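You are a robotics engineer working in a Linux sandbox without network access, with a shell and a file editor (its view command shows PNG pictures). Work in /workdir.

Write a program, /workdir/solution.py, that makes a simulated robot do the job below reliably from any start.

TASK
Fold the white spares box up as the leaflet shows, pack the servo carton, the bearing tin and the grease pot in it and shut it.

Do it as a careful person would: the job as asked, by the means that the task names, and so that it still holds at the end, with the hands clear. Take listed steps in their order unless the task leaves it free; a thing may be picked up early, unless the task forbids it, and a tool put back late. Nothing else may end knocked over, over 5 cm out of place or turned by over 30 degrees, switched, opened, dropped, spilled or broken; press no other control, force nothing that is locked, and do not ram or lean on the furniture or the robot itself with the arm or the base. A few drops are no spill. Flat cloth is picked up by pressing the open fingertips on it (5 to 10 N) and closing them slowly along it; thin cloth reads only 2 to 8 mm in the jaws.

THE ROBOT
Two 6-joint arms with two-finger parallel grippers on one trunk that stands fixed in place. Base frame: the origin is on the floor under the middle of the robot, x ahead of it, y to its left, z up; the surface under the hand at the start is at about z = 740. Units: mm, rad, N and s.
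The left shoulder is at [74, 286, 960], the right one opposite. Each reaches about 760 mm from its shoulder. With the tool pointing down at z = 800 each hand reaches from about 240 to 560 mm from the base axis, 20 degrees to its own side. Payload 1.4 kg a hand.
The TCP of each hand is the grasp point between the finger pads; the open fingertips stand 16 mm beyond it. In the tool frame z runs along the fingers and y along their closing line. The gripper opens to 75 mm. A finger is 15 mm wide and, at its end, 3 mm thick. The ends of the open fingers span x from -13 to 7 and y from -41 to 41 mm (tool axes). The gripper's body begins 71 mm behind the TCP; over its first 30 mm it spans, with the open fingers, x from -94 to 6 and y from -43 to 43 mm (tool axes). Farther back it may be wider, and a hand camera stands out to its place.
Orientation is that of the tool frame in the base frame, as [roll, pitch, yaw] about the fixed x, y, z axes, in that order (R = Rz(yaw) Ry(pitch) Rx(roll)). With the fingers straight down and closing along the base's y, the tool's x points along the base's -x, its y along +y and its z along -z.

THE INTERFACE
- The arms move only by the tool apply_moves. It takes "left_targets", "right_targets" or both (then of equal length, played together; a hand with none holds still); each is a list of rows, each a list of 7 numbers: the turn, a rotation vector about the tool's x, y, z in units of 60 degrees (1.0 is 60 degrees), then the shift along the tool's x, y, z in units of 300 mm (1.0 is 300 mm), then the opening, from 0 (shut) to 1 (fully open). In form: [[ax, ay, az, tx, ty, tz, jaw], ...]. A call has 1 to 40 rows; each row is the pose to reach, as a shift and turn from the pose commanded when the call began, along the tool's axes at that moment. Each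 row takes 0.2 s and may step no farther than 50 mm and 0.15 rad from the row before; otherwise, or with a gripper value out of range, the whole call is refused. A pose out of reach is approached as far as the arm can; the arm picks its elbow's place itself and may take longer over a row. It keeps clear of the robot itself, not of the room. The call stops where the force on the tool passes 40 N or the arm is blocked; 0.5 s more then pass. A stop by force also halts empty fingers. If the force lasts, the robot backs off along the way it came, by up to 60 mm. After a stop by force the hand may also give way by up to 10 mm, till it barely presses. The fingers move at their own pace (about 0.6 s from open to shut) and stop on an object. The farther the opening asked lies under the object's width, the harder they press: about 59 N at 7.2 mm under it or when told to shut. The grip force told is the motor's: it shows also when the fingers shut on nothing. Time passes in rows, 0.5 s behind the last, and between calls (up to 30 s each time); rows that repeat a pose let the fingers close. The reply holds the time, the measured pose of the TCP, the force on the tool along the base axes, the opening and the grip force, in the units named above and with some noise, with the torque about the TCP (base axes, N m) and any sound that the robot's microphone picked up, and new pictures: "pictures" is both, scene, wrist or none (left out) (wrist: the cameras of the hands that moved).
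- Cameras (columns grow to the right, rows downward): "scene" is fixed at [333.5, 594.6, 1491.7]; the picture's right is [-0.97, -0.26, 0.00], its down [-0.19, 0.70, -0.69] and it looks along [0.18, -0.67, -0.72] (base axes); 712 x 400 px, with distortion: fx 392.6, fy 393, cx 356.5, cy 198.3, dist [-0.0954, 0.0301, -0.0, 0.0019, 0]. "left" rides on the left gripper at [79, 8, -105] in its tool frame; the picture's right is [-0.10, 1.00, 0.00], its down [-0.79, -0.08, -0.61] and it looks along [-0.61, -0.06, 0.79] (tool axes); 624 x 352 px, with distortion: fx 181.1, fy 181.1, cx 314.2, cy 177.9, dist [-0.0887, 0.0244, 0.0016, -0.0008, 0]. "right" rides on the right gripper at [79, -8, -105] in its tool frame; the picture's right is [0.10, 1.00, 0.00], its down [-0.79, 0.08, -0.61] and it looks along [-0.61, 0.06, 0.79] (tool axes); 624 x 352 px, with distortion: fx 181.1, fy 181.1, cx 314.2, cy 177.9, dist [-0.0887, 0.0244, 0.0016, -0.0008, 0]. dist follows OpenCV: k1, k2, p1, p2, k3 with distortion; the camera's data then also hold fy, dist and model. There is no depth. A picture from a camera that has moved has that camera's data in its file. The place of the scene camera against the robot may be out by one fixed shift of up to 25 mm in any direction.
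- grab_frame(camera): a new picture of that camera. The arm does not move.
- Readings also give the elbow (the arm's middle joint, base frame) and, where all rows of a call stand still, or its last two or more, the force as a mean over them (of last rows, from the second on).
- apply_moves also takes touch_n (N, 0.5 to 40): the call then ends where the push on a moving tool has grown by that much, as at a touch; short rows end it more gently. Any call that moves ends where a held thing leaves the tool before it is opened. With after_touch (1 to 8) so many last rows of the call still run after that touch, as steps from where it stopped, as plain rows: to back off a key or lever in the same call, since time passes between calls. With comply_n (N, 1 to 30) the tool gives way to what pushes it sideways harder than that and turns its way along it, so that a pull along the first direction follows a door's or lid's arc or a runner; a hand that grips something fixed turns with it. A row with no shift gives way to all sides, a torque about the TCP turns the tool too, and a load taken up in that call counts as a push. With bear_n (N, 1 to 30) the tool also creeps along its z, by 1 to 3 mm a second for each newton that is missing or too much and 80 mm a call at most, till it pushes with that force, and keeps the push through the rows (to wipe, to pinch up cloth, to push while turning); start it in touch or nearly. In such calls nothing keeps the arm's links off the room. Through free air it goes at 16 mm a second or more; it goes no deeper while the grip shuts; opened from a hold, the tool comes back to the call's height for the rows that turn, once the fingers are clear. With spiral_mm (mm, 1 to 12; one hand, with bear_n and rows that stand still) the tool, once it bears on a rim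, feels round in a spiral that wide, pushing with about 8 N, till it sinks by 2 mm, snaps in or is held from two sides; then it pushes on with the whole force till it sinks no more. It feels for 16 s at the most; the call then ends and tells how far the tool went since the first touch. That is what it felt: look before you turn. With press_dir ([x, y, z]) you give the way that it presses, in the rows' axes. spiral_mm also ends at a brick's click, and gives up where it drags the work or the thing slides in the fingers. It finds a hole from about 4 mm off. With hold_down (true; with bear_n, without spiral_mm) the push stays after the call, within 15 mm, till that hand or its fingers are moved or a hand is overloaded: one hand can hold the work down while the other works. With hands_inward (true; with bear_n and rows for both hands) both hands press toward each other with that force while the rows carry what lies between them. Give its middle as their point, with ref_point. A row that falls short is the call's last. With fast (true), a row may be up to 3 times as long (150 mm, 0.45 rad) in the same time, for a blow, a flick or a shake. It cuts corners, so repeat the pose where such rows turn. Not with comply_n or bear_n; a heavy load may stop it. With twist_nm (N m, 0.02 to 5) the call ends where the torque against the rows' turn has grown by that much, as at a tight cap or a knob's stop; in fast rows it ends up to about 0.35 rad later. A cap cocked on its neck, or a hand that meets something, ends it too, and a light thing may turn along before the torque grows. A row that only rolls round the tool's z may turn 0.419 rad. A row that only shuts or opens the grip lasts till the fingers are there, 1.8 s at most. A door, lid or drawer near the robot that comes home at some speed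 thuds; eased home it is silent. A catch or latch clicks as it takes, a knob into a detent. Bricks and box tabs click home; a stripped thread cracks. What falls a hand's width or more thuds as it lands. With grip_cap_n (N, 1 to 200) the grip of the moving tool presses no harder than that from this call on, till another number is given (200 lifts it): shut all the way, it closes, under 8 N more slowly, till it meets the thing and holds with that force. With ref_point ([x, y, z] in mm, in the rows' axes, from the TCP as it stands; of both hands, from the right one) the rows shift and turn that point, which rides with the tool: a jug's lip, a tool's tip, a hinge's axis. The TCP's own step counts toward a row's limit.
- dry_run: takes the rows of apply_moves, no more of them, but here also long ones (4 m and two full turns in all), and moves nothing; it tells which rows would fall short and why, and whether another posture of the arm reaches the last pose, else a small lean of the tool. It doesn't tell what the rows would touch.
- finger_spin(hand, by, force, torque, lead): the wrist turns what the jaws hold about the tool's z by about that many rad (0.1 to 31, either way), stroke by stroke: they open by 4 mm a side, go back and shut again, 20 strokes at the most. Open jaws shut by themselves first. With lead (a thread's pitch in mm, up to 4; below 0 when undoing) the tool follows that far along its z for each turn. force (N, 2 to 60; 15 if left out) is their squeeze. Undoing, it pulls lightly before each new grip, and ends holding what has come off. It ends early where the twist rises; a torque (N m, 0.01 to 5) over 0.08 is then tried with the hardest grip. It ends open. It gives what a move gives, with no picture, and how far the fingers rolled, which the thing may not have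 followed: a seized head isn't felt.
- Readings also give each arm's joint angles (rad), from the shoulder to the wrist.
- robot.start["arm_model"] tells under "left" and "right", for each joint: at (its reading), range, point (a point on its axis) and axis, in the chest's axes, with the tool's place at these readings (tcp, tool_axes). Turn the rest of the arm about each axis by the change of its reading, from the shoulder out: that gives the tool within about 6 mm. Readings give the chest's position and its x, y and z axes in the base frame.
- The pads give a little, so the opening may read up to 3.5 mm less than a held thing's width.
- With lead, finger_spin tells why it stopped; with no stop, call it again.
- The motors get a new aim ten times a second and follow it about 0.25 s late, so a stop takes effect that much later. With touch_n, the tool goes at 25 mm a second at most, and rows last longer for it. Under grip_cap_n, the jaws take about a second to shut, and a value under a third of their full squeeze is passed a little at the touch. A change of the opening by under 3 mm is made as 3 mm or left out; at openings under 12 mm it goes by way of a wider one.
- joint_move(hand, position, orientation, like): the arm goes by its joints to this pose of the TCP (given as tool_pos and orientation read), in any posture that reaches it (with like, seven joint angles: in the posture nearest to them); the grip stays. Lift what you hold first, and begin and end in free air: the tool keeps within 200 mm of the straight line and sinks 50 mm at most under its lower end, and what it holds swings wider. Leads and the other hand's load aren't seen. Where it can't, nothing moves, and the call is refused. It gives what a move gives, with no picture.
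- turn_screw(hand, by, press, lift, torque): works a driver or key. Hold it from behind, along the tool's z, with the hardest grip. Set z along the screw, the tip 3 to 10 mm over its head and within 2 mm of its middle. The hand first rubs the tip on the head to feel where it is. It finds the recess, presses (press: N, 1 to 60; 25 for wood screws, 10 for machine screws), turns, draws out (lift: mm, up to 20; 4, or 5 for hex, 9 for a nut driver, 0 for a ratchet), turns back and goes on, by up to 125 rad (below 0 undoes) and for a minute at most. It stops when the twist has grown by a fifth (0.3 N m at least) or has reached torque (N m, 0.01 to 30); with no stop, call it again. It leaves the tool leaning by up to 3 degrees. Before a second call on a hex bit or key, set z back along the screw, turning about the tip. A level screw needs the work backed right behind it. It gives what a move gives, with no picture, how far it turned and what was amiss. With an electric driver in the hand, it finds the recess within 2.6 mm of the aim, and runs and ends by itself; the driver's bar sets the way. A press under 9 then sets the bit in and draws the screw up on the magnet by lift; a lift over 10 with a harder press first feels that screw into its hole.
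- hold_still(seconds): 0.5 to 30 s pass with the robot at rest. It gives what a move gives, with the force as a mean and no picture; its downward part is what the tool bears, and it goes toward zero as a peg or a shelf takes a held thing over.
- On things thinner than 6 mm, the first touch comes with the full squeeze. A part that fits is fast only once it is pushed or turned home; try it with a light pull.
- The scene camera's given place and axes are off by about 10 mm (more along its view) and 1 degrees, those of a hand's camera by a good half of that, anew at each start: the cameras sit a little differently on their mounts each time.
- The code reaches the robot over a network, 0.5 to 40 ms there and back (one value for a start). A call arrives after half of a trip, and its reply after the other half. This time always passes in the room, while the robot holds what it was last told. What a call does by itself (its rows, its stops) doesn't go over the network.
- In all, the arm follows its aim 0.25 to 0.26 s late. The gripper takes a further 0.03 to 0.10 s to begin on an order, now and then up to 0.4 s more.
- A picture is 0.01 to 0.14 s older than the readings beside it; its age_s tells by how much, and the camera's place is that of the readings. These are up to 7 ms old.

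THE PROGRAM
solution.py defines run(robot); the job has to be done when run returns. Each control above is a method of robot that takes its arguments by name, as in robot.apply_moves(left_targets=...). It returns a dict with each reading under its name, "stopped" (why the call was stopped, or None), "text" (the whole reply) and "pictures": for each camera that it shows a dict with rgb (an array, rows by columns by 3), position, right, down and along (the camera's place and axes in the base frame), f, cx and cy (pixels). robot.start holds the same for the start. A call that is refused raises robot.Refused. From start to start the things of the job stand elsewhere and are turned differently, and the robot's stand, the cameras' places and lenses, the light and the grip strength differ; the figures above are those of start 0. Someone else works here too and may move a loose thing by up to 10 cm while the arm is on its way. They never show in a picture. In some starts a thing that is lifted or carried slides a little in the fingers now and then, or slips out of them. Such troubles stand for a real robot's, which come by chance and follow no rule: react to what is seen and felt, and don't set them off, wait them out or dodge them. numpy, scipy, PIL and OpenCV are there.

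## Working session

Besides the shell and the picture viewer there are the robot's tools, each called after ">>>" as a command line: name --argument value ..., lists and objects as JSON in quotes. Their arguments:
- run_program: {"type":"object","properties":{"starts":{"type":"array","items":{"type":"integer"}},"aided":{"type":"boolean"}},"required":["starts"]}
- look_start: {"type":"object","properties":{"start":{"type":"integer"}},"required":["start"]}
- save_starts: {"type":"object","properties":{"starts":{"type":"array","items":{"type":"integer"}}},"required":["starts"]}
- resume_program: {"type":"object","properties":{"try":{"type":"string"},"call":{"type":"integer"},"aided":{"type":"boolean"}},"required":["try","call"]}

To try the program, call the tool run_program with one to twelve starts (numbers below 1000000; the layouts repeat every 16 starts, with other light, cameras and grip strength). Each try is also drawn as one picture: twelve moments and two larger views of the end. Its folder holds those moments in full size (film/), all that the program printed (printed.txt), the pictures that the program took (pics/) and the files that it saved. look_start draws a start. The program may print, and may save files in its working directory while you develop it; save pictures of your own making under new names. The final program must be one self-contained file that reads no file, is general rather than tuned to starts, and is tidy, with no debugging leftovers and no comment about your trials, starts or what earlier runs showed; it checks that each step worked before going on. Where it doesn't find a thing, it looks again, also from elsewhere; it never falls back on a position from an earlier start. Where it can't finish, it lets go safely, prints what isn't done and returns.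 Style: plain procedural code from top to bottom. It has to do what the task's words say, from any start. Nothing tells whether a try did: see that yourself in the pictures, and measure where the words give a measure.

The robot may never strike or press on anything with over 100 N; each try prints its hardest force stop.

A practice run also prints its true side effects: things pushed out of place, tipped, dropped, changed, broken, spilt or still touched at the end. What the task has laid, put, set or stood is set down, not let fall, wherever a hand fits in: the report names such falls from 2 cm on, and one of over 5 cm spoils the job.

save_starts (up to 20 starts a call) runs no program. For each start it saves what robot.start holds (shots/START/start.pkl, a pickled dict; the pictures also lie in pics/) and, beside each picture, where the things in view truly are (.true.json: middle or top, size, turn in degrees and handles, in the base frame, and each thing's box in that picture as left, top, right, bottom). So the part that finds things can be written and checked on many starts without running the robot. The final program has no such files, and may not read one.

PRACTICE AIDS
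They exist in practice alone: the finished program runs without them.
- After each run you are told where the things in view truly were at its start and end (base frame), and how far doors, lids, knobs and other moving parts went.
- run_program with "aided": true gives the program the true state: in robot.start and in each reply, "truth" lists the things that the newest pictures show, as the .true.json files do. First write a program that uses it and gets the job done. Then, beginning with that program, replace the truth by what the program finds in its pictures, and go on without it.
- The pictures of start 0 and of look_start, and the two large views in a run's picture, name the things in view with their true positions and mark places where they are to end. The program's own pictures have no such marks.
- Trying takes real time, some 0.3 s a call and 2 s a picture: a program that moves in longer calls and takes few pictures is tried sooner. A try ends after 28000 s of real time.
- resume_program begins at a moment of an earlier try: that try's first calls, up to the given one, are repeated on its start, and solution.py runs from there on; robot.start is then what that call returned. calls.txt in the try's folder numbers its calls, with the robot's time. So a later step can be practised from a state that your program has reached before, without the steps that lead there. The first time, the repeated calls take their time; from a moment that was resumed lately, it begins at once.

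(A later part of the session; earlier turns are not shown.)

>>> run_program --starts '[59,60,61,63,64,65,66,67,68,69,73,78]' --aided true

```text
start 59: the program ran to its end; ended at 1163 s after 720 calls; force stops 2, the hardest at 40 N; side effects: none; picture: runs/073_start59/film.png
truly, at the start (base frame, mm): white spares box middle [417.0, 243.0, 741.0], turned 165.0 degrees; servo carton middle [337.0, -155.0, 750.0], turned 55.0 degrees; white spares box inside top [416.0, 242.0, 743.0], turned 165.0 degrees; bearing tin middle [254.0, -87.0, 749.0], turned 87.0 degrees; grease pot middle [475.0, -170.0, 750.0], turned -22.0 degrees; white spares box right side middle [304.0, 274.0, 741.0], turned to 0.0 degrees (shut 90.0, open 0.0); white spares box right back ear middle [278.0, 178.0, 741.0], turned to 0.0 degrees (shut 90.0, open 0.0); white spares box back wall middle [390.0, 147.0, 741.0], turned to -0.0 degrees (shut 90.0, open 0.0); white spares box right front ear middle [330.0, 371.0, 741.0], turned to -0.0 degrees (shut 90.0, open 0.0); white spares box front wall middle [443.0, 340.0, 741.0], turned to -0.0 degrees (shut 90.0, open 0.0); white spares box right lid wing middle [262.0, 81.0, 741.0], turned to 0.0 degrees (shut 90.0, open 0.0); white spares box lid middle [366.0, 56.0, 741.0], turned to 0.0 degrees (shut 90.0, open 0.0); white spares box wall top middle [450.0, 368.0, 741.0], turned to -0.0 degrees (shut 90.0, open 0.0); white spares box left side middle [530.0, 213.0, 741.0], turned to 0.0 degrees (shut 90.0, open 0.0); white spares box left back ear middle [504.0, 117.0, 741.0], turned to 0.0 degrees (shut 90.0, open 0.0); white spares box inner wall middle [458.0, 395.0, 741.0], turned to -0.0 degrees (shut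 90.0, open 0.0)
truly, at the end (base frame, mm): white spares box left side middle [451.0, 110.0, 767.0], turned to 89.7 degrees (shut 90.0, open 0.0); white spares box right side middle [459.0, -73.0, 767.0], turned to 89.7 degrees (shut 90.0, open 0.0); white spares box wall top middle [384.0, 16.0, 793.0], turned to 83.6 degrees (shut 90.0, open 0.0); white spares box front wall middle [381.0, 15.0, 767.0], turned to 89.5 degrees (shut 90.0, open 0.0); white spares box inner wall middle [388.0, 16.0, 768.0], turned to 95.6 degrees (shut 90.0, open 0.0); white spares box lid middle [460.0, 19.0, 789.0], turned to 92.6 degrees (shut 90.0, open 0.0); white spares box back wall middle [529.0, 22.0, 767.0], turned to 90.5 degrees (shut 90.0, open 0.0); leaflet middle [709.0, 102.0, 873.0], turned -108.0 degrees
truly, parts that move: white spares box right side turns from 90 (shut) to 0 (open) degrees: 0 at the start, 0 to 140.2 on the way, 89.7 at the end; white spares box right back ear turns from 90 (shut) to 0 (open) degrees: 0 at the start, -11.6 to 172 on the way, 92.9 at the end; white spares box back wall turns from 90 (shut) to 0 (open) degrees: -0 at the start, -0.1 to 90.5 on the way, 90.5 at the end; white spares box right front ear turns from 90 (shut) to 0 (open) degrees: -0 at the start, -11.6 to 146.9 on the way, 89.6 at the end; white spares box front wall turns from 90 (shut) to 0 (open) degrees: -0 at the start, -0.3 to 90.5 on the way, 89.5 at the end; white spares box right lid wing turns from 90 (shut) to 0 (open) degrees: 0 at the start, 0 to 96.7 on the way, 87.9 at the end; white spares box lid turns from 90 (shut) to 0 (open) degrees: 0 at the start, -0.1 to 92.6 on the way, 92.6 at the end; white spares box wall top turns from 90 (shut) to 0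 (open) degrees: -0 at the start, -0.1 to 98.1 on the way, 83.6 at the end

start 60: the program ran to its end; ended at 980 s after 611 calls; force stops 1, the hardest at 40 N; side effects: none; picture: runs/073_start60/film.png
truly, at the start (base frame, mm): white spares box middle [438.0, 121.0, 741.0], turned -4.0 degrees; servo carton middle [333.0, -188.0, 750.0], turned 3.0 degrees; white spares box inside top [438.0, 123.0, 743.0], turned -4.0 degrees; bearing tin middle [474.0, -195.0, 749.0], turned 97.0 degrees; grease pot middle [477.0, -122.0, 750.0], turned -127.0 degrees; white spares box left side middle [321.0, 129.0, 741.0], turned to 0.0 degrees (shut 90.0, open 0.0); white spares box left front ear middle [314.0, 29.0, 741.0], turned to -0.0 degrees (shut 90.0, open 0.0); white spares box inner wall middle [427.0, -36.0, 741.0], turned to -0.0 degrees (shut 90.0, open 0.0); white spares box left back ear middle [328.0, 228.0, 741.0], turned to 0.0 degrees (shut 90.0, open 0.0); white spares box wall top middle [429.0, -7.0, 741.0], turned to -0.0 degrees (shut 90.0, open 0.0); white spares box front wall middle [431.0, 21.0, 741.0], turned to -0.0 degrees (shut 90.0, open 0.0); white spares box back wall middle [445.0, 220.0, 741.0], turned to -0.0 degrees (shut 90.0, open 0.0); white spares box left lid wing middle [345.0, 325.0, 741.0], turned to 0.0 degrees (shut 90.0, open 0.0); white spares box right side middle [554.0, 113.0, 741.0], turned to 0.0 degrees (shut 90.0, open 0.0); white spares box lid middle [451.0, 315.0, 741.0], turned to 0.0 degrees (shut 90.0, open 0.0); white spares box right front ear middle [547.0, 13.0, 741.0], turned to -0.0 degrees (shut 90.0, open 0.0)
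truly, at the end (base frame, mm): white spares box middle [425.0, -4.0, 741.0], turned -93.0 degrees; white spares box right side middle [421.0, -95.0, 767.0], turned to 89.9 degrees (shut 90.0, open 0.0); white spares box left side middle [429.0, 88.0, 767.0], turned to 89.9 degrees (shut 90.0, open 0.0); white spares box left lid wing middle [432.0, 84.0, 769.0], turned to 88.0 degrees (shut 90.0, open 0.0); white spares box wall top middle [354.0, 0.0, 793.0], turned to 81.7 degrees (shut 90.0, open 0.0); white spares box inner wall middle [358.0, -1.0, 768.0], turned to 97.4 degrees (shut 90.0, open 0.0); white spares box front wall middle [351.0, 0.0, 767.0], turned to 89.5 degrees (shut 90.0, open 0.0); white spares box lid middle [430.0, -4.0, 789.0], turned to 92.3 degrees (shut 90.0, open 0.0); white spares box back wall middle [499.0, -7.0, 767.0], turned to 90.7 degrees (shut 90.0, open 0.0)
truly, parts that move: white spares box left side turns from 90 (shut) to 0 (open) degrees: 0 at the start, 0 to 138.8 on the way, 89.9 at the end; white spares box left front ear turns from 90 (shut) to 0 (open) degrees: -0 at the start, -8.8 to 147.2 on the way, 89.6 at the end; white spares box inner wall turns from 90 (shut) to 0 (open) degrees: -0 at the start, -0 to 107.5 on the way, 97.4 at the end; white spares box left back ear turns from 90 (shut) to 0 (open) degrees: 0 at the start, -8.8 to 172 on the way, 96.9 at the end; white spares box wall top turns from 90 (shut) to 0 (open) degrees: -0 at the start, -0.1 to 97.1 on the way, 81.7 at the end; white spares box front wall turns from 90 (shut) to 0 (open) degrees: -0 at the start, -0.2 to 90.5 on the way, 89.5 at the end; white spares box back wall turns from 90 (shut) to 0 (open) degrees: -0 at the start,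 -0.2 to 90.7 on the way, 90.7 at the end; white spares box left lid wing turns from 90 (shut) to 0 (open) degrees: 0 at the start, 0 to 90.6 on the way, 88 at the end

start 61: the program ran to its end; ended at 1016 s after 625 calls; force stops 0; side effects: none; picture: runs/073_start61/film.png
truly, at the start (base frame, mm): white spares box middle [455.0, 145.0, 741.0], turned 32.0 degrees; servo carton middle [309.0, -126.0, 750.0], turned 170.0 degrees; white spares box inside top [454.0, 146.0, 743.0], turned 32.0 degrees; bearing tin middle [441.0, -116.0, 749.0], turned -53.0 degrees; grease pot middle [563.0, -260.0, 750.0], turned -136.0 degrees; white spares box left side middle [356.0, 82.0, 741.0], turned to 0.0 degrees (shut 90.0, open 0.0); white spares box left back ear middle [303.0, 166.0, 741.0], turned to 0.0 degrees (shut 90.0, open 0.0); white spares box left front ear middle [409.0, -2.0, 741.0], turned to -0.0 degrees (shut 90.0, open 0.0); white spares box left lid wing middle [259.0, 254.0, 741.0], turned to 0.0 degrees (shut 90.0, open 0.0); white spares box back wall middle [401.0, 229.0, 741.0], turned to -0.0 degrees (shut 90.0, open 0.0); white spares box lid middle [350.0, 309.0, 741.0], turned to -0.0 degrees (shut 90.0, open 0.0); white spares box front wall middle [508.0, 61.0, 741.0], turned to -0.0 degrees (shut 90.0, open 0.0); white spares box wall top middle [524.0, 36.0, 741.0], turned to -0.0 degrees (shut 90.0, open 0.0); white spares box inner wall middle [539.0, 12.0, 741.0], turned to -0.0 degrees (shut 90.0, open 0.0); white spares box lid flap middle [302.0, 385.0, 741.0], turned to 0.0 degrees (shut 90.0, open 0.0); white spares box right side middle [553.0, 208.0, 741.0], turned to 0.0 degrees (shut 90.0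, open 0.0)
truly, at the end (base frame, mm): white spares box middle [437.0, -14.0, 741.0], turned -95.0 degrees; white spares box right side middle [429.0, -105.0, 767.0], turned to 90.1 degrees (shut 90.0, open 0.0); white spares box left side middle [444.0, 78.0, 767.0], turned to 90.1 degrees (shut 90.0, open 0.0); white spares box wall top middle [366.0, -8.0, 793.0], turned to 79.7 degrees (shut 90.0, open 0.0); white spares box inner wall middle [370.0, -8.0, 769.0], turned to 99.4 degrees (shut 90.0, open 0.0); white spares box front wall middle [363.0, -8.0, 767.0], turned to 89.5 degrees (shut 90.0, open 0.0); white spares box lid flap middle [378.0, -9.0, 764.0], turned to 102.4 degrees (shut 90.0, open 0.0); white spares box lid middle [441.0, -14.0, 789.0], turned to 92.5 degrees (shut 90.0, open 0.0); white spares box back wall middle [510.0, -19.0, 767.0], turned to 90.8 degrees (shut 90.0, open 0.0)
truly, parts that move: white spares box left side turns from 90 (shut) to 0 (open) degrees: 0 at the start, 0 to 138.3 on the way, 90.1 at the end; white spares box left back ear turns from 90 (shut) to 0 (open) degrees: 0 at the start, -7.6 to 172 on the way, 99.5 at the end; white spares box left front ear turns from 90 (shut) to 0 (open) degrees: -0 at the start, -7.6 to 146.5 on the way, 89.6 at the end; white spares box left lid wing turns from 90 (shut) to 0 (open) degrees: 0 at the start, 0 to 95.1 on the way, 88 at the end; white spares box back wall turns from 90 (shut) to 0 (open) degrees: -0 at the start, -0.4 to 90.8 on the way, 90.8 at the end; white spares box lid turns from 90 (shut) to 0 (open) degrees: -0 at the start, -0.3 to 92.5 on the way, 92.5 at the end; white spares box front wall turns from 90 (shut) to 0 (open) degrees: -0 at the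 start, -0.3 to 91.1 on the way, 89.5 at the end; white spares box wall top turns from 90 (shut) to 0 (open) degrees: -0 at the start, -0.1 to 92.9 on the way, 79.7 at the end

start 63: the program ran to its end; ended at 1032 s after 636 calls; force stops 0; side effects: none; picture: runs/073_start63/film.png
truly, at the start (base frame, mm): white spares box middle [308.0, 181.0, 741.0], turned 18.0 degrees; servo carton middle [425.0, -84.0, 750.0], turned 88.0 degrees; white spares box inside top [307.0, 183.0, 743.0], turned 18.0 degrees; bearing tin middle [365.0, -207.0, 749.0], turned 128.0 degrees; grease pot middle [451.0, -208.0, 750.0], turned 78.0 degrees; white spares box front wall middle [338.0, 86.0, 741.0], turned to -0.0 degrees (shut 90.0, open 0.0); white spares box left side middle [196.0, 145.0, 741.0], turned to 0.0 degrees (shut 90.0, open 0.0); white spares box wall top middle [347.0, 59.0, 741.0], turned to -0.0 degrees (shut 90.0, open 0.0); white spares box back wall middle [277.0, 276.0, 741.0], turned to -0.0 degrees (shut 90.0, open 0.0); white spares box left front ear middle [227.0, 50.0, 741.0], turned to -0.0 degrees (shut 90.0, open 0.0); white spares box inner wall middle [356.0, 32.0, 741.0], turned to -0.0 degrees (shut 90.0, open 0.0); white spares box right side middle [419.0, 217.0, 741.0], turned to 0.0 degrees (shut 90.0, open 0.0); white spares box right front ear middle [450.0, 122.0, 741.0], turned to -0.0 degrees (shut 90.0, open 0.0); white spares box left back ear middle [166.0, 239.0, 741.0], turned to 0.0 degrees (shut 90.0, open 0.0); white spares box right back ear middle [388.0, 311.0, 741.0], turned to 0.0 degrees (shut 90.0, open 0.0); white spares box lid middle [248.0, 366.0, 741.0], turned to -0.0 degrees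 (shut 90.0, open 0.0)
truly, at the end (base frame, mm): white spares box inside top [438.0, -16.0, 743.0], turned -93.0 degrees; white spares box right side middle [431.0, -107.0, 767.0], turned to 90.0 degrees (shut 90.0, open 0.0); white spares box right lid wing middle [434.0, -104.0, 769.0], turned to 88.0 degrees (shut 90.0, open 0.0); white spares box left side middle [440.0, 75.0, 767.0], turned to 90.0 degrees (shut 90.0, open 0.0); white spares box wall top middle [365.0, -12.0, 793.0], turned to 82.1 degrees (shut 90.0, open 0.0); leaflet middle [649.0, 170.0, 873.0], turned -92.0 degrees; white spares box front wall middle [362.0, -12.0, 767.0], turned to 89.5 degrees (shut 90.0, open 0.0); white spares box inner wall middle [369.0, -13.0, 768.0], turned to 97.0 degrees (shut 90.0, open 0.0); white spares box lid middle [440.0, -16.0, 789.0], turned to 92.5 degrees (shut 90.0, open 0.0); white spares box back wall middle [510.0, -20.0, 767.0], turned to 90.7 degrees (shut 90.0, open 0.0)
truly, parts that move: white spares box front wall turns from 90 (shut) to 0 (open) degrees: -0 at the start, -0.3 to 91.2 on the way, 89.5 at the end; white spares box left side turns from 90 (shut) to 0 (open) degrees: 0 at the start, 0 to 138 on the way, 90 at the end; white spares box wall top turns from 90 (shut) to 0 (open) degrees: -0 at the start, -0.1 to 97 on the way, 82.1 at the end; white spares box back wall turns from 90 (shut) to 0 (open) degrees: -0 at the start, -0.1 to 90.7 on the way, 90.7 at the end; white spares box left front ear turns from 90 (shut) to 0 (open) degrees: -0 at the start, -7.1 to 148.3 on the way, 89.6 at the end; white spares box inner wall turns from 90 (shut) to 0 (open) degrees: -0 at the start, -0 to 108.7 on the way, 97 at the end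; white spares box right side turns from 90 (shut) to 0 (open) degrees: 0 at the start, 0 to 139.6 on the way, 90 at the end; white spares box right front ear turns from 90 (shut) to 0 (open) degrees: -0 at the start, -10.3 to 148.3 on the way, 89.6 at the end

start 64: the program ran to its end; ended at 1074 s after 645 calls; force stops 0; side effects: none; picture: runs/073_start64/film.png
truly, at the start (base frame, mm): white spares box middle [419.0, -33.0, 741.0], turned 28.0 degrees; servo carton middle [520.0, -328.0, 750.0], turned 93.0 degrees; white spares box inside top [418.0, -32.0, 743.0], turned 28.0 degrees; bearing tin middle [435.0, -282.0, 749.0], turned -64.0 degrees; grease pot middle [580.0, -243.0, 750.0], turned -107.0 degrees; white spares box left back ear middle [269.0, -2.0, 741.0], turned to 0.0 degrees (shut 90.0, open 0.0); white spares box left lid wing middle [232.0, 90.0, 741.0], turned to 0.0 degrees (shut 90.0, open 0.0); white spares box back wall middle [372.0, 55.0, 741.0], turned to -0.0 degrees (shut 90.0, open 0.0); white spares box lid middle [327.0, 138.0, 741.0], turned to -0.0 degrees (shut 90.0, open 0.0); white spares box left side middle [316.0, -89.0, 741.0], turned to 0.0 degrees (shut 90.0, open 0.0); white spares box lid flap middle [284.0, 217.0, 741.0], turned to 0.0 degrees (shut 90.0, open 0.0); white spares box right lid wing middle [419.0, 191.0, 741.0], turned to 0.0 degrees (shut 90.0, open 0.0); white spares box right back ear middle [475.0, 110.0, 741.0], turned to 0.0 degrees (shut 90.0, open 0.0); white spares box left front ear middle [364.0, -177.0, 741.0], turned to -0.0 degrees (shut 90.0, open 0.0); white spares box right side middle [522.0, 23.0, 741.0], turned to 0.0 degrees (shut 90.0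, open 0.0); white spares box front wall middle [467.0, -121.0, 741.0], turned to -0.0 degrees (shut 90.0, open 0.0)
truly, at the end (base frame, mm): white spares box middle [449.0, -28.0, 741.0], turned -96.0 degrees; white spares box right side middle [438.0, -119.0, 767.0], turned to 90.0 degrees (shut 90.0, open 0.0); white spares box left front ear middle [385.0, 42.0, 767.0], turned to 89.6 degrees (shut 90.0, open 0.0); white spares box left side middle [459.0, 63.0, 767.0], turned to 90.1 degrees (shut 90.0, open 0.0); white spares box wall top middle [378.0, -20.0, 793.0], turned to 83.1 degrees (shut 90.0, open 0.0); white spares box front wall middle [375.0, -19.0, 767.0], turned to 89.5 degrees (shut 90.0, open 0.0); white spares box inner wall middle [382.0, -20.0, 768.0], turned to 96.0 degrees (shut 90.0, open 0.0); white spares box lid middle [453.0, -28.0, 789.0], turned to 92.4 degrees (shut 90.0, open 0.0); white spares box back wall middle [522.0, -36.0, 767.0], turned to 90.8 degrees (shut 90.0, open 0.0)
truly, parts that move: white spares box left back ear turns from 90 (shut) to 0 (open) degrees: 0 at the start, -13.1 to 172 on the way, 99.3 at the end; white spares box left lid wing turns from 90 (shut) to 0 (open) degrees: 0 at the start, 0 to 92.4 on the way, 88 at the end; white spares box back wall turns from 90 (shut) to 0 (open) degrees: -0 at the start, -0.1 to 90.8 on the way, 90.8 at the end; white spares box lid turns from 90 (shut) to 0 (open) degrees: -0 at the start, -0.4 to 92.4 on the way, 92.4 at the end; white spares box left side turns from 90 (shut) to 0 (open) degrees: 0 at the start, 0 to 140.9 on the way, 90.1 at the end; white spares box lid flap turns from 90 (shut) to 0 (open) degrees: 0 at the start, 0 to 171.7 on the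 way, 101.2 at the end; white spares box right lid wing turns from 90 (shut) to 0 (open) degrees: 0 at the start, 0 to 92.7 on the way, 88 at the end; white spares box right back ear turns from 90 (shut) to 0 (open) degrees: 0 at the start, -7.1 to 172 on the way, 99 at the end

start 65: the program ran to its end; ended at 1089 s after 668 calls; force stops 0; side effects: none; picture: runs/073_start65/film.png
truly, at the start (base frame, mm): white spares box middle [431.0, 132.0, 741.0], turned 1.0 degrees; servo carton middle [405.0, -156.0, 750.0], turned 145.0 degrees; white spares box inside top [431.0, 134.0, 743.0], turned 1.0 degrees; bearing tin middle [570.0, -155.0, 749.0], turned 97.0 degrees; grease pot middle [615.0, -75.0, 750.0], turned -112.0 degrees; white spares box left side middle [314.0, 129.0, 741.0], turned to -0.0 degrees (shut 90.0, open 0.0); white spares box left back ear middle [311.0, 228.0, 741.0], turned to 0.0 degrees (shut 90.0, open 0.0); white spares box back wall middle [428.0, 232.0, 741.0], turned to -0.0 degrees (shut 90.0, open 0.0); white spares box left front ear middle [316.0, 29.0, 741.0], turned to -0.0 degrees (shut 90.0, open 0.0); white spares box inner wall middle [435.0, -25.0, 741.0], turned to -0.0 degrees (shut 90.0, open 0.0); white spares box left lid wing middle [319.0, 327.0, 741.0], turned to 0.0 degrees (shut 90.0, open 0.0); white spares box wall top middle [434.0, 3.0, 741.0], turned to -0.0 degrees (shut 90.0, open 0.0); white spares box lid middle [426.0, 326.0, 741.0], turned to -0.0 degrees (shut 90.0, open 0.0); white spares box front wall middle [433.0, 32.0, 741.0], turned to -0.0 degrees (shut 90.0, open 0.0); white spares box right side middle [548.0, 135.0, 741.0], turned to 0.0 degrees (shut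 90.0, open 0.0); white spares box right back ear middle [545.0, 234.0, 741.0], turned to 0.0 degrees (shut 90.0, open 0.0)
truly, at the end (base frame, mm): white spares box middle [444.0, 2.0, 741.0], turned -91.0 degrees; white spares box right side middle [442.0, -90.0, 767.0], turned to 89.9 degrees (shut 90.0, open 0.0); white spares box left side middle [447.0, 93.0, 767.0], turned to 89.9 degrees (shut 90.0, open 0.0); white spares box left front ear middle [375.0, 66.0, 767.0], turned to 89.6 degrees (shut 90.0, open 0.0); white spares box wall top middle [373.0, 3.0, 793.0], turned to 82.0 degrees (shut 90.0, open 0.0); white spares box front wall middle [370.0, 4.0, 767.0], turned to 89.5 degrees (shut 90.0, open 0.0); white spares box inner wall middle [377.0, 3.0, 768.0], turned to 97.1 degrees (shut 90.0, open 0.0); white spares box lid flap middle [385.0, 3.0, 765.0], turned to 100.0 degrees (shut 90.0, open 0.0); white spares box lid middle [449.0, 2.0, 789.0], turned to 92.4 degrees (shut 90.0, open 0.0); white spares box back wall middle [518.0, 0.0, 767.0], turned to 90.7 degrees (shut 90.0, open 0.0)
truly, parts that move: white spares box left side turns from 90 (shut) to 0 (open) degrees: -0 at the start, -0 to 138.2 on the way, 89.9 at the end; white spares box left back ear turns from 90 (shut) to 0 (open) degrees: 0 at the start, -7.5 to 172 on the way, 96.9 at the end; white spares box back wall turns from 90 (shut) to 0 (open) degrees: -0 at the start, -0.2 to 90.7 on the way, 90.7 at the end; white spares box left front ear turns from 90 (shut) to 0 (open) degrees: -0 at the start, -7.5 to 149.1 on the way, 89.6 at the end; white spares box inner wall turns from 90 (shut) to 0 (open) degrees: -0 at the start, -0 to 107.4 on the way, 97.1 at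 the end; white spares box left lid wing turns from 90 (shut) to 0 (open) degrees: 0 at the start, -0.5 to 91.9 on the way, 88 at the end; white spares box wall top turns from 90 (shut) to 0 (open) degrees: -0 at the start, -0.1 to 95 on the way, 82 at the end; white spares box lid turns from 90 (shut) to 0 (open) degrees: -0 at the start, -0.1 to 92.4 on the way, 92.4 at the end

start 66: the program ran to its end; ended at 1030 s after 646 calls; force stops 0; side effects: none; picture: runs/073_start66/film.png
truly, at the start (base frame, mm): white spares box middle [468.0, 12.0, 741.0], turned -21.0 degrees; servo carton middle [484.0, -246.0, 750.0], turned -7.0 degrees; white spares box inside top [468.0, 13.0, 743.0], turned -21.0 degrees; bearing tin middle [387.0, -313.0, 749.0], turned 52.0 degrees; grease pot middle [383.0, -173.0, 750.0], turned -117.0 degrees; white spares box left side middle [358.0, 53.0, 741.0], turned to 0.0 degrees (shut 90.0, open 0.0); white spares box left front ear middle [323.0, -41.0, 741.0], turned to -0.0 degrees (shut 90.0, open 0.0); white spares box left back ear middle [393.0, 146.0, 741.0], turned to 0.0 degrees (shut 90.0, open 0.0); white spares box front wall middle [433.0, -82.0, 741.0], turned to -0.0 degrees (shut 90.0, open 0.0); white spares box inner wall middle [413.0, -135.0, 741.0], turned to -0.0 degrees (shut 90.0, open 0.0); white spares box wall top middle [423.0, -109.0, 741.0], turned to -0.0 degrees (shut 90.0, open 0.0); white spares box back wall middle [503.0, 105.0, 741.0], turned to -0.0 degrees (shut 90.0, open 0.0); white spares box left lid wing middle [438.0, 234.0, 741.0], turned to 0.0 degrees (shut 90.0, open 0.0); white spares box right front ear middle [542.0, -123.0, 741.0], turned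 to -0.0 degrees (shut 90.0, open 0.0); white spares box lid middle [536.0, 194.0, 741.0], turned to 0.0 degrees (shut 90.0, open 0.0); white spares box right side middle [578.0, -29.0, 741.0], turned to 0.0 degrees (shut 90.0, open 0.0)
truly, at the end (base frame, mm): white spares box middle [450.0, -15.0, 741.0], turned -92.0 degrees; white spares box right side middle [446.0, -107.0, 767.0], turned to 89.9 degrees (shut 90.0, open 0.0); white spares box left side middle [454.0, 76.0, 767.0], turned to 89.9 degrees (shut 90.0, open 0.0); white spares box wall top middle [379.0, -12.0, 793.0], turned to 82.6 degrees (shut 90.0, open 0.0); white spares box front wall middle [376.0, -12.0, 767.0], turned to 89.5 degrees (shut 90.0, open 0.0); white spares box inner wall middle [383.0, -13.0, 768.0], turned to 96.5 degrees (shut 90.0, open 0.0); white spares box lid flap middle [391.0, -13.0, 764.0], turned to 102.0 degrees (shut 90.0, open 0.0); white spares box lid middle [454.0, -16.0, 789.0], turned to 92.6 degrees (shut 90.0, open 0.0); white spares box back wall middle [524.0, -18.0, 767.0], turned to 90.7 degrees (shut 90.0, open 0.0)
truly, parts that move: white spares box left side turns from 90 (shut) to 0 (open) degrees: 0 at the start, 0 to 137.8 on the way, 89.9 at the end; white spares box left front ear turns from 90 (shut) to 0 (open) degrees: -0 at the start, -6.6 to 144.8 on the way, 89.6 at the end; white spares box left back ear turns from 90 (shut) to 0 (open) degrees: 0 at the start, -6.5 to 172 on the way, 96.4 at the end; white spares box front wall turns from 90 (shut) to 0 (open) degrees: -0 at the start, -0.5 to 90.5 on the way, 89.5 at the end; white spares box inner wall turns from 90 (shut) to 0 (open) degrees: -0 at the start, -0.1 to 107.9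 on the way, 96.5 at the end; white spares box wall top turns from 90 (shut) to 0 (open) degrees: -0 at the start, -0.1 to 97.2 on the way, 82.6 at the end; white spares box back wall turns from 90 (shut) to 0 (open) degrees: -0 at the start, -0.1 to 90.7 on the way, 90.7 at the end; white spares box left lid wing turns from 90 (shut) to 0 (open) degrees: 0 at the start, -0.4 to 90.1 on the way, 88 at the end

start 67: the program ran to its end; ended at 671 s after 517 calls; force stops 0; side effects: none; picture: runs/073_start67/film.png
truly, at the start (base frame, mm): white spares box middle [337.0, 188.0, 741.0], turned -174.0 degrees; servo carton middle [273.0, -190.0, 750.0], turned -175.0 degrees; white spares box inside top [337.0, 186.0, 743.0], turned -174.0 degrees; bearing tin middle [467.0, -204.0, 749.0], turned 70.0 degrees; grease pot middle [190.0, -85.0, 750.0], turned 11.0 degrees; white spares box left side middle [453.0, 201.0, 741.0], turned to 0.0 degrees (shut 90.0, open 0.0); white spares box back wall middle [348.0, 89.0, 741.0], turned to -0.0 degrees (shut 90.0, open 0.0); white spares box front wall middle [325.0, 287.0, 741.0], turned to -0.0 degrees (shut 90.0, open 0.0); white spares box left back ear middle [464.0, 103.0, 741.0], turned to 0.0 degrees (shut 90.0, open 0.0); white spares box left front ear middle [442.0, 301.0, 741.0], turned to -0.0 degrees (shut 90.0, open 0.0); white spares box wall top middle [322.0, 316.0, 741.0], turned to -0.0 degrees (shut 90.0, open 0.0); white spares box lid flap middle [369.0, -94.0, 741.0], turned to 0.0 degrees (shut 90.0, open 0.0); white spares box right side middle [220.0, 175.0, 741.0], turned to 0.0 degrees (shut 90.0, open 0.0); white spares box inner wall middle [319.0, 344.0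, 741.0], turned to -0.0 degrees (shut 90.0, open 0.0); leaflet middle [618.0, 115.0, 873.0], turned -91.0 degrees; white spares box right back ear middle [231.0, 76.0, 741.0], turned to 0.0 degrees (shut 90.0, open 0.0)
truly, at the end (base frame, mm): white spares box middle [367.0, -33.0, 741.0], turned 159.0 degrees; servo carton middle [371.0, -387.0, 750.0], turned 164.0 degrees; white spares box inside top [367.0, -35.0, 743.0], turned 159.0 degrees; bearing tin middle [517.0, -267.0, 749.0], turned 61.0 degrees; grease pot middle [437.0, -335.0, 750.0], turned 5.0 degrees; white spares box lid middle [297.0, -214.0, 741.0], turned to -0.0 degrees (shut 90.0, open 0.0); white spares box inner wall middle [424.0, 113.0, 742.0], turned to 0.0 degrees (shut 90.0, open 0.0); white spares box wall top middle [414.0, 87.0, 742.0], turned to -0.1 degrees (shut 90.0, open 0.0); white spares box back wall middle [331.0, -126.0, 741.0], turned to 0.0 degrees (shut 90.0, open 0.0); white spares box front wall middle [403.0, 60.0, 742.0], turned to 0.0 degrees (shut 90.0, open 0.0); white spares box right lid wing middle [197.0, -179.0, 742.0], turned to 0.3 degrees (shut 90.0, open 0.0); white spares box right back ear middle [222.0, -84.0, 742.0], turned to 0.0 degrees (shut 90.0, open 0.0); white spares box right front ear middle [294.0, 102.0, 742.0], turned to 0.1 degrees (shut 90.0, open 0.0); white spares box left back ear middle [420.0, -161.0, 767.0], turned to -0.8 degrees (shut 90.0, open 0.0); white spares box left front ear middle [492.0, 25.0, 767.0], turned to -0.8 degrees (shut 90.0, open 0.0); white spares box lid flap middle [264.0, -298.0, 742.0], turned to 0.2 degrees (shut 90.0, open 0.0)
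truly, parts that move: white spares box left side turns from 90 (shut) to 0 (open) degrees: 0 at the start, 0 to 138.9 on the way, 82.4 at the end; white spares box back wall turns from 90 (shut) to 0 (open) degrees: -0 at the start, -0.1 to 0.1 on the way, 0 at the end; white spares box front wall turns from 90 (shut) to 0 (open) degrees: -0 at the start, -0.1 to 0.2 on the way, 0 at the end; white spares box left back ear turns from 90 (shut) to 0 (open) degrees: 0 at the start, -9 to 0.1 on the way, -0.8 at the end; white spares box left front ear turns from 90 (shut) to 0 (open) degrees: -0 at the start, -9 to -0 on the way, -0.8 at the end; white spares box wall top turns from 90 (shut) to 0 (open) degrees: -0 at the start, -0.1 to 0.5 on the way, -0.1 at the end; white spares box lid flap turns from 90 (shut) to 0 (open) degrees: 0 at the start, 0 to 0.3 on the way, 0.2 at the end; white spares box right side turns from 90 (shut) to 0 (open) degrees: 0 at the start, 0 to 0.1 on the way, 0.1 at the end

start 68: the program ran to its end; ended at 995 s after 617 calls; force stops 0; side effects: none; picture: runs/073_start68/film.png
truly, at the start (base frame, mm): white spares box middle [416.0, 1.0, 741.0], turned -23.0 degrees; servo carton middle [466.0, -213.0, 750.0], turned 54.0 degrees; white spares box inside top [417.0, 2.0, 743.0], turned -23.0 degrees; bearing tin middle [552.0, -212.0, 749.0], turned 73.0 degrees; grease pot middle [347.0, -228.0, 750.0], turned -85.0 degrees; white spares box left side middle [309.0, 47.0, 741.0], turned to 0.0 degrees (shut 90.0, open 0.0); white spares box left front ear middle [269.0, -45.0, 741.0], turned to -0.0 degrees (shut 90.0, open 0.0); white spares box inner wall middle [354.0, -143.0, 741.0],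 turned to -0.0 degrees (shut 90.0, open 0.0); white spares box left back ear middle [348.0, 138.0, 741.0], turned to 0.0 degrees (shut 90.0, open 0.0); white spares box wall top middle [365.0, -117.0, 741.0], turned to -0.0 degrees (shut 90.0, open 0.0); white spares box front wall middle [377.0, -91.0, 741.0], turned to -0.0 degrees (shut 90.0, open 0.0); white spares box back wall middle [456.0, 92.0, 741.0], turned to -0.0 degrees (shut 90.0, open 0.0); white spares box right front ear middle [484.0, -137.0, 741.0], turned to -0.0 degrees (shut 90.0, open 0.0); white spares box left lid wing middle [397.0, 224.0, 741.0], turned to 0.0 degrees (shut 90.0, open 0.0); white spares box lid middle [493.0, 179.0, 741.0], turned to 0.0 degrees (shut 90.0, open 0.0); white spares box right side middle [524.0, -46.0, 741.0], turned to 0.0 degrees (shut 90.0, open 0.0)
truly, at the end (base frame, mm): white spares box middle [441.0, -11.0, 741.0], turned -92.0 degrees; white spares box right side middle [437.0, -102.0, 767.0], turned to 89.9 degrees (shut 90.0, open 0.0); white spares box left side middle [445.0, 81.0, 767.0], turned to 89.9 degrees (shut 90.0, open 0.0); white spares box wall top middle [370.0, -7.0, 793.0], turned to 81.5 degrees (shut 90.0, open 0.0); white spares box front wall middle [367.0, -7.0, 767.0], turned to 89.5 degrees (shut 90.0, open 0.0); white spares box inner wall middle [374.0, -8.0, 768.0], turned to 97.6 degrees (shut 90.0, open 0.0); white spares box lid flap middle [382.0, -8.0, 764.0], turned to 101.4 degrees (shut 90.0, open 0.0); white spares box lid middle [445.0, -11.0, 789.0], turned to 92.5 degrees (shut 90.0, open 0.0); white spares box back wall middle [515.0, -14.0, 767.0], turned to 90.6 degrees (shut 90.0, open 0.0)
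truly, parts that move: white spares box left side turns from 90 (shut) to 0 (open) degrees: 0 at the start, 0 to 138.2 on the way, 89.9 at the end; white spares box left front ear turns from 90 (shut) to 0 (open) degrees: -0 at the start, -7.3 to 147.9 on the way, 89.6 at the end; white spares box inner wall turns from 90 (shut) to 0 (open) degrees: -0 at the start, -0 to 108.3 on the way, 97.6 at the end; white spares box left back ear turns from 90 (shut) to 0 (open) degrees: 0 at the start, -7.3 to 172 on the way, 96.1 at the end; white spares box wall top turns from 90 (shut) to 0 (open) degrees: -0 at the start, -0.1 to 97.2 on the way, 81.5 at the end; white spares box front wall turns from 90 (shut) to 0 (open) degrees: -0 at the start, -0.3 to 90.5 on the way, 89.5 at the end; white spares box back wall turns from 90 (shut) to 0 (open) degrees: -0 at the start, -0.1 to 90.6 on the way, 90.6 at the end; white spares box right front ear turns from 90 (shut) to 0 (open) degrees: -0 at the start, -12.2 to 151.2 on the way, 89.6 at the end

start 69: the program ran to its end; ended at 1045 s after 644 calls; force stops 1, the hardest at 40 N; side effects: none; picture: runs/073_start69/film.png
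truly, at the start (base frame, mm): white spares box middle [463.0, -22.0, 741.0], turned 15.0 degrees; servo carton middle [343.0, -262.0, 750.0], turned -127.0 degrees; white spares box inside top [463.0, -21.0, 743.0], turned 15.0 degrees; bearing tin middle [455.0, -310.0, 749.0], turned 76.0 degrees; grease pot middle [309.0, -180.0, 750.0], turned -172.0 degrees; white spares box left back ear middle [325.0, 44.0, 741.0], turned to 0.0 degrees (shut 90.0, open 0.0); white spares box left side middle [350.0, -52.0, 741.0], turned to 0.0 degrees (shut 90.0, open 0.0); white spares box left lid wing middle [310.0, 141.0, 741.0], turned to 0.0 degrees (shut 90.0, open 0.0); white spares box left front ear middle [376.0, -149.0, 741.0], turned to -0.0 degrees (shut 90.0, open 0.0); white spares box back wall middle [437.0, 74.0, 741.0], turned to -0.0 degrees (shut 90.0, open 0.0); white spares box inner wall middle [504.0, -174.0, 741.0], turned to -0.0 degrees (shut 90.0, open 0.0); white spares box lid middle [413.0, 165.0, 741.0], turned to 0.0 degrees (shut 90.0, open 0.0); white spares box wall top middle [496.0, -147.0, 741.0], turned to -0.0 degrees (shut 90.0, open 0.0); white spares box front wall middle [489.0, -119.0, 741.0], turned to -0.0 degrees (shut 90.0, open 0.0); white spares box lid flap middle [390.0, 252.0, 741.0], turned to 0.0 degrees (shut 90.0, open 0.0); white spares box right back ear middle [551.0, 104.0, 741.0], turned to 0.0 degrees (shut 90.0, open 0.0)
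truly, at the end (base frame, mm): white spares box middle [425.0, 0.0, 741.0], turned -91.0 degrees; white spares box right side middle [422.0, -92.0, 767.0], turned to 90.0 degrees (shut 90.0, open 0.0); white spares box left side middle [427.0, 91.0, 767.0], turned to 90.0 degrees (shut 90.0, open 0.0); white spares box left front ear middle [355.0, 64.0, 767.0], turned to 89.6 degrees (shut 90.0, open 0.0); white spares box wall top middle [354.0, 1.0, 793.0], turned to 81.1 degrees (shut 90.0, open 0.0); white spares box inner wall middle [357.0, 1.0, 768.0], turned to 97.9 degrees (shut 90.0, open 0.0); white spares box front wall middle [350.0, 2.0, 767.0], turned to 89.5 degrees (shut 90.0, open 0.0); white spares box lid flap middle [365.0, 1.0, 765.0], turned to 99.9 degrees (shut 90.0, open 0.0); white spares box lid middle [429.0, 0.0, 789.0], turned to 92.3 degrees (shut 90.0, open 0.0); white spares box back wall middle [498.0, -2.0, 767.0], turned to 90.7 degrees (shut 90.0, open 0.0)
truly, parts that move: white spares box left back ear turns from 90 (shut) to 0 (open) degrees: 0 at the start, -8.9 to 172 on the way, 99 at the end; white spares box left side turns from 90 (shut) to 0 (open) degrees: 0 at the start, 0 to 138.9 on the way, 90 at the end; white spares box left lid wing turns from 90 (shut) to 0 (open) degrees: 0 at the start, -0.3 to 93.8 on the way, 88 at the end; white spares box left front ear turns from 90 (shut) to 0 (open) degrees: -0 at the start, -8.9 to 148.7 on the way, 89.6 at the end; white spares box back wall turns from 90 (shut) to 0 (open) degrees: -0 at the start, -0.2 to 90.8 on the way, 90.7 at the end; white spares box inner wall turns from 90 (shut) to 0 (open) degrees: -0 at the start, -0 to 110 on the way, 97.9 at the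 end; white spares box lid turns from 90 (shut) to 0 (open) degrees: 0 at the start, -0.6 to 92.3 on the way, 92.3 at the end; white spares box wall top turns from 90 (shut) to 0 (open) degrees: -0 at the start, -0.1 to 96.7 on the way, 81.1 at the end

start 73: the program ran to its end; ended at 1017 s after 617 calls; force stops 0; side effects: none; picture: runs/073_start73/film.png
truly, at the start (base frame, mm): white spares box middle [446.0, 177.0, 741.0], turned -11.0 degrees; servo carton middle [516.0, -150.0, 750.0], turned 79.0 degrees; white spares box inside top [447.0, 179.0, 743.0], turned -11.0 degrees; bearing tin middle [404.0, -118.0, 749.0], turned -38.0 degrees; grease pot middle [314.0, -112.0, 750.0], turned -77.0 degrees; white spares box left front ear middle [312.0, 102.0, 741.0], turned to -0.0 degrees (shut 90.0, open 0.0); white spares box left side middle [331.0, 201.0, 741.0], turned to 0.0 degrees (shut 90.0, open 0.0); white spares box front wall middle [427.0, 80.0, 741.0], turned to -0.0 degrees (shut 90.0, open 0.0); white spares box wall top middle [421.0, 51.0, 741.0], turned to -0.0 degrees (shut 90.0, open 0.0); white spares box inner wall middle [415.0, 23.0, 741.0], turned to -0.0 degrees (shut 90.0, open 0.0); white spares box left back ear middle [351.0, 298.0, 741.0], turned to 0.0 degrees (shut 90.0, open 0.0); white spares box back wall middle [466.0, 275.0, 741.0], turned to -0.0 degrees (shut 90.0, open 0.0); white spares box right front ear middle [541.0, 56.0, 741.0], turned to -0.0 degrees (shut 90.0, open 0.0); white spares box right side middle [561.0, 154.0, 741.0], turned to 0.0 degrees (shut 90.0, open 0.0); white spares box left lid wing middle [381.0, 392.0, 741.0], turned to 0.0 degrees (shut 90.0,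 open 0.0); white spares box lid middle [485.0, 368.0, 741.0], turned to 0.0 degrees (shut 90.0, open 0.0)
truly, at the end (base frame, mm): white spares box middle [439.0, -13.0, 741.0], turned -93.0 degrees; white spares box right side middle [435.0, -104.0, 767.0], turned to 90.0 degrees (shut 90.0, open 0.0); white spares box left side middle [443.0, 79.0, 767.0], turned to 90.0 degrees (shut 90.0, open 0.0); white spares box wall top middle [368.0, -9.0, 793.0], turned to 82.1 degrees (shut 90.0, open 0.0); white spares box front wall middle [365.0, -9.0, 767.0], turned to 89.5 degrees (shut 90.0, open 0.0); white spares box inner wall middle [372.0, -10.0, 768.0], turned to 97.0 degrees (shut 90.0, open 0.0); white spares box lid middle [443.0, -13.0, 789.0], turned to 92.6 degrees (shut 90.0, open 0.0); white spares box back wall middle [513.0, -16.0, 767.0], turned to 90.7 degrees (shut 90.0, open 0.0); leaflet middle [724.0, 125.0, 873.0], turned -93.0 degrees
truly, parts that move: white spares box left front ear turns from 90 (shut) to 0 (open) degrees: -0 at the start, -8.8 to 147.3 on the way, 89.6 at the end; white spares box left side turns from 90 (shut) to 0 (open) degrees: 0 at the start, 0 to 138.9 on the way, 90 at the end; white spares box front wall turns from 90 (shut) to 0 (open) degrees: -0 at the start, -0.3 to 90.5 on the way, 89.5 at the end; white spares box wall top turns from 90 (shut) to 0 (open) degrees: -0 at the start, -0.1 to 97.2 on the way, 82.1 at the end; white spares box inner wall turns from 90 (shut) to 0 (open) degrees: -0 at the start, -0.7 to 108.4 on the way, 97 at the end; white spares box left back ear turns from 90 (shut) to 0 (open) degrees: 0 at the start, -8.8 to 172 on the way, 96.8 at the end; white spares box back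 wall turns from 90 (shut) to 0 (open) degrees: -0 at the start, -0.1 to 90.7 on the way, 90.7 at the end; white spares box right front ear turns from 90 (shut) to 0 (open) degrees: -0 at the start, -9.9 to 155.1 on the way, 89.6 at the end

start 78: the program ran to its end; ended at 1015 s after 628 calls; force stops 0; side effects: none; picture: runs/073_start78/film.png
truly, at the start (base frame, mm): white spares box middle [424.0, 61.0, 741.0], turned 8.0 degrees; servo carton middle [335.0, -195.0, 750.0], turned 60.0 degrees; white spares box inside top [424.0, 63.0, 743.0], turned 8.0 degrees; bearing tin middle [350.0, -319.0, 749.0], turned 143.0 degrees; grease pot middle [445.0, -208.0, 750.0], turned 8.0 degrees; white spares box left side middle [308.0, 45.0, 741.0], turned to 0.0 degrees (shut 90.0, open 0.0); white spares box left back ear middle [295.0, 143.0, 741.0], turned to 0.0 degrees (shut 90.0, open 0.0); white spares box left front ear middle [322.0, -54.0, 741.0], turned to -0.0 degrees (shut 90.0, open 0.0); white spares box inner wall middle [446.0, -94.0, 741.0], turned to -0.0 degrees (shut 90.0, open 0.0); white spares box wall top middle [442.0, -66.0, 741.0], turned to -0.0 degrees (shut 90.0, open 0.0); white spares box back wall middle [410.0, 160.0, 741.0], turned to -0.0 degrees (shut 90.0, open 0.0); white spares box front wall middle [438.0, -38.0, 741.0], turned to -0.0 degrees (shut 90.0, open 0.0); white spares box left lid wing middle [291.0, 242.0, 741.0], turned to 0.0 degrees (shut 90.0, open 0.0); white spares box lid middle [397.0, 253.0, 741.0], turned to 0.0 degrees (shut 90.0, open 0.0); white spares box right side middle [540.0, 77.0, 741.0], turned to 0.0 degrees (shut 90.0, open 0.0); white spares box right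 back ear middle [526.0, 176.0, 741.0], turned to 0.0 degrees (shut 90.0, open 0.0)
truly, at the end (base frame, mm): white spares box middle [433.0, -27.0, 741.0], turned -95.0 degrees; white spares box right side middle [425.0, -118.0, 767.0], turned to 90.1 degrees (shut 90.0, open 0.0); white spares box left side middle [442.0, 64.0, 767.0], turned to 90.1 degrees (shut 90.0, open 0.0); white spares box wall top middle [363.0, -21.0, 793.0], turned to 82.0 degrees (shut 90.0, open 0.0); white spares box inner wall middle [366.0, -21.0, 768.0], turned to 97.2 degrees (shut 90.0, open 0.0); white spares box front wall middle [359.0, -20.0, 767.0], turned to 89.5 degrees (shut 90.0, open 0.0); white spares box lid flap middle [375.0, -22.0, 764.0], turned to 101.8 degrees (shut 90.0, open 0.0); white spares box lid middle [438.0, -27.0, 789.0], turned to 92.4 degrees (shut 90.0, open 0.0); white spares box back wall middle [507.0, -34.0, 767.0], turned to 90.8 degrees (shut 90.0, open 0.0)
truly, parts that move: white spares box left side turns from 90 (shut) to 0 (open) degrees: 0 at the start, 0 to 138.7 on the way, 90.1 at the end; white spares box left back ear turns from 90 (shut) to 0 (open) degrees: 0 at the start, -8.4 to 172 on the way, 99.7 at the end; white spares box left front ear turns from 90 (shut) to 0 (open) degrees: -0 at the start, -8.5 to 147.3 on the way, 89.6 at the end; white spares box inner wall turns from 90 (shut) to 0 (open) degrees: -0 at the start, -0 to 108.1 on the way, 97.2 at the end; white spares box wall top turns from 90 (shut) to 0 (open) degrees: -0 at the start, -0.1 to 97 on the way, 82 at the end; white spares box back wall turns from 90 (shut) to 0 (open) degrees: -0 at the start, -0.3 to 90.8 on the way, 90.8 at the end; white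 spares box front wall turns from 90 (shut) to 0 (open) degrees: -0 at the start, -0.3 to 91.3 on the way, 89.5 at the end; white spares box left lid wing turns from 90 (shut) to 0 (open) degrees: 0 at the start, -0.1 to 92.7 on the way, 88 at the end
```

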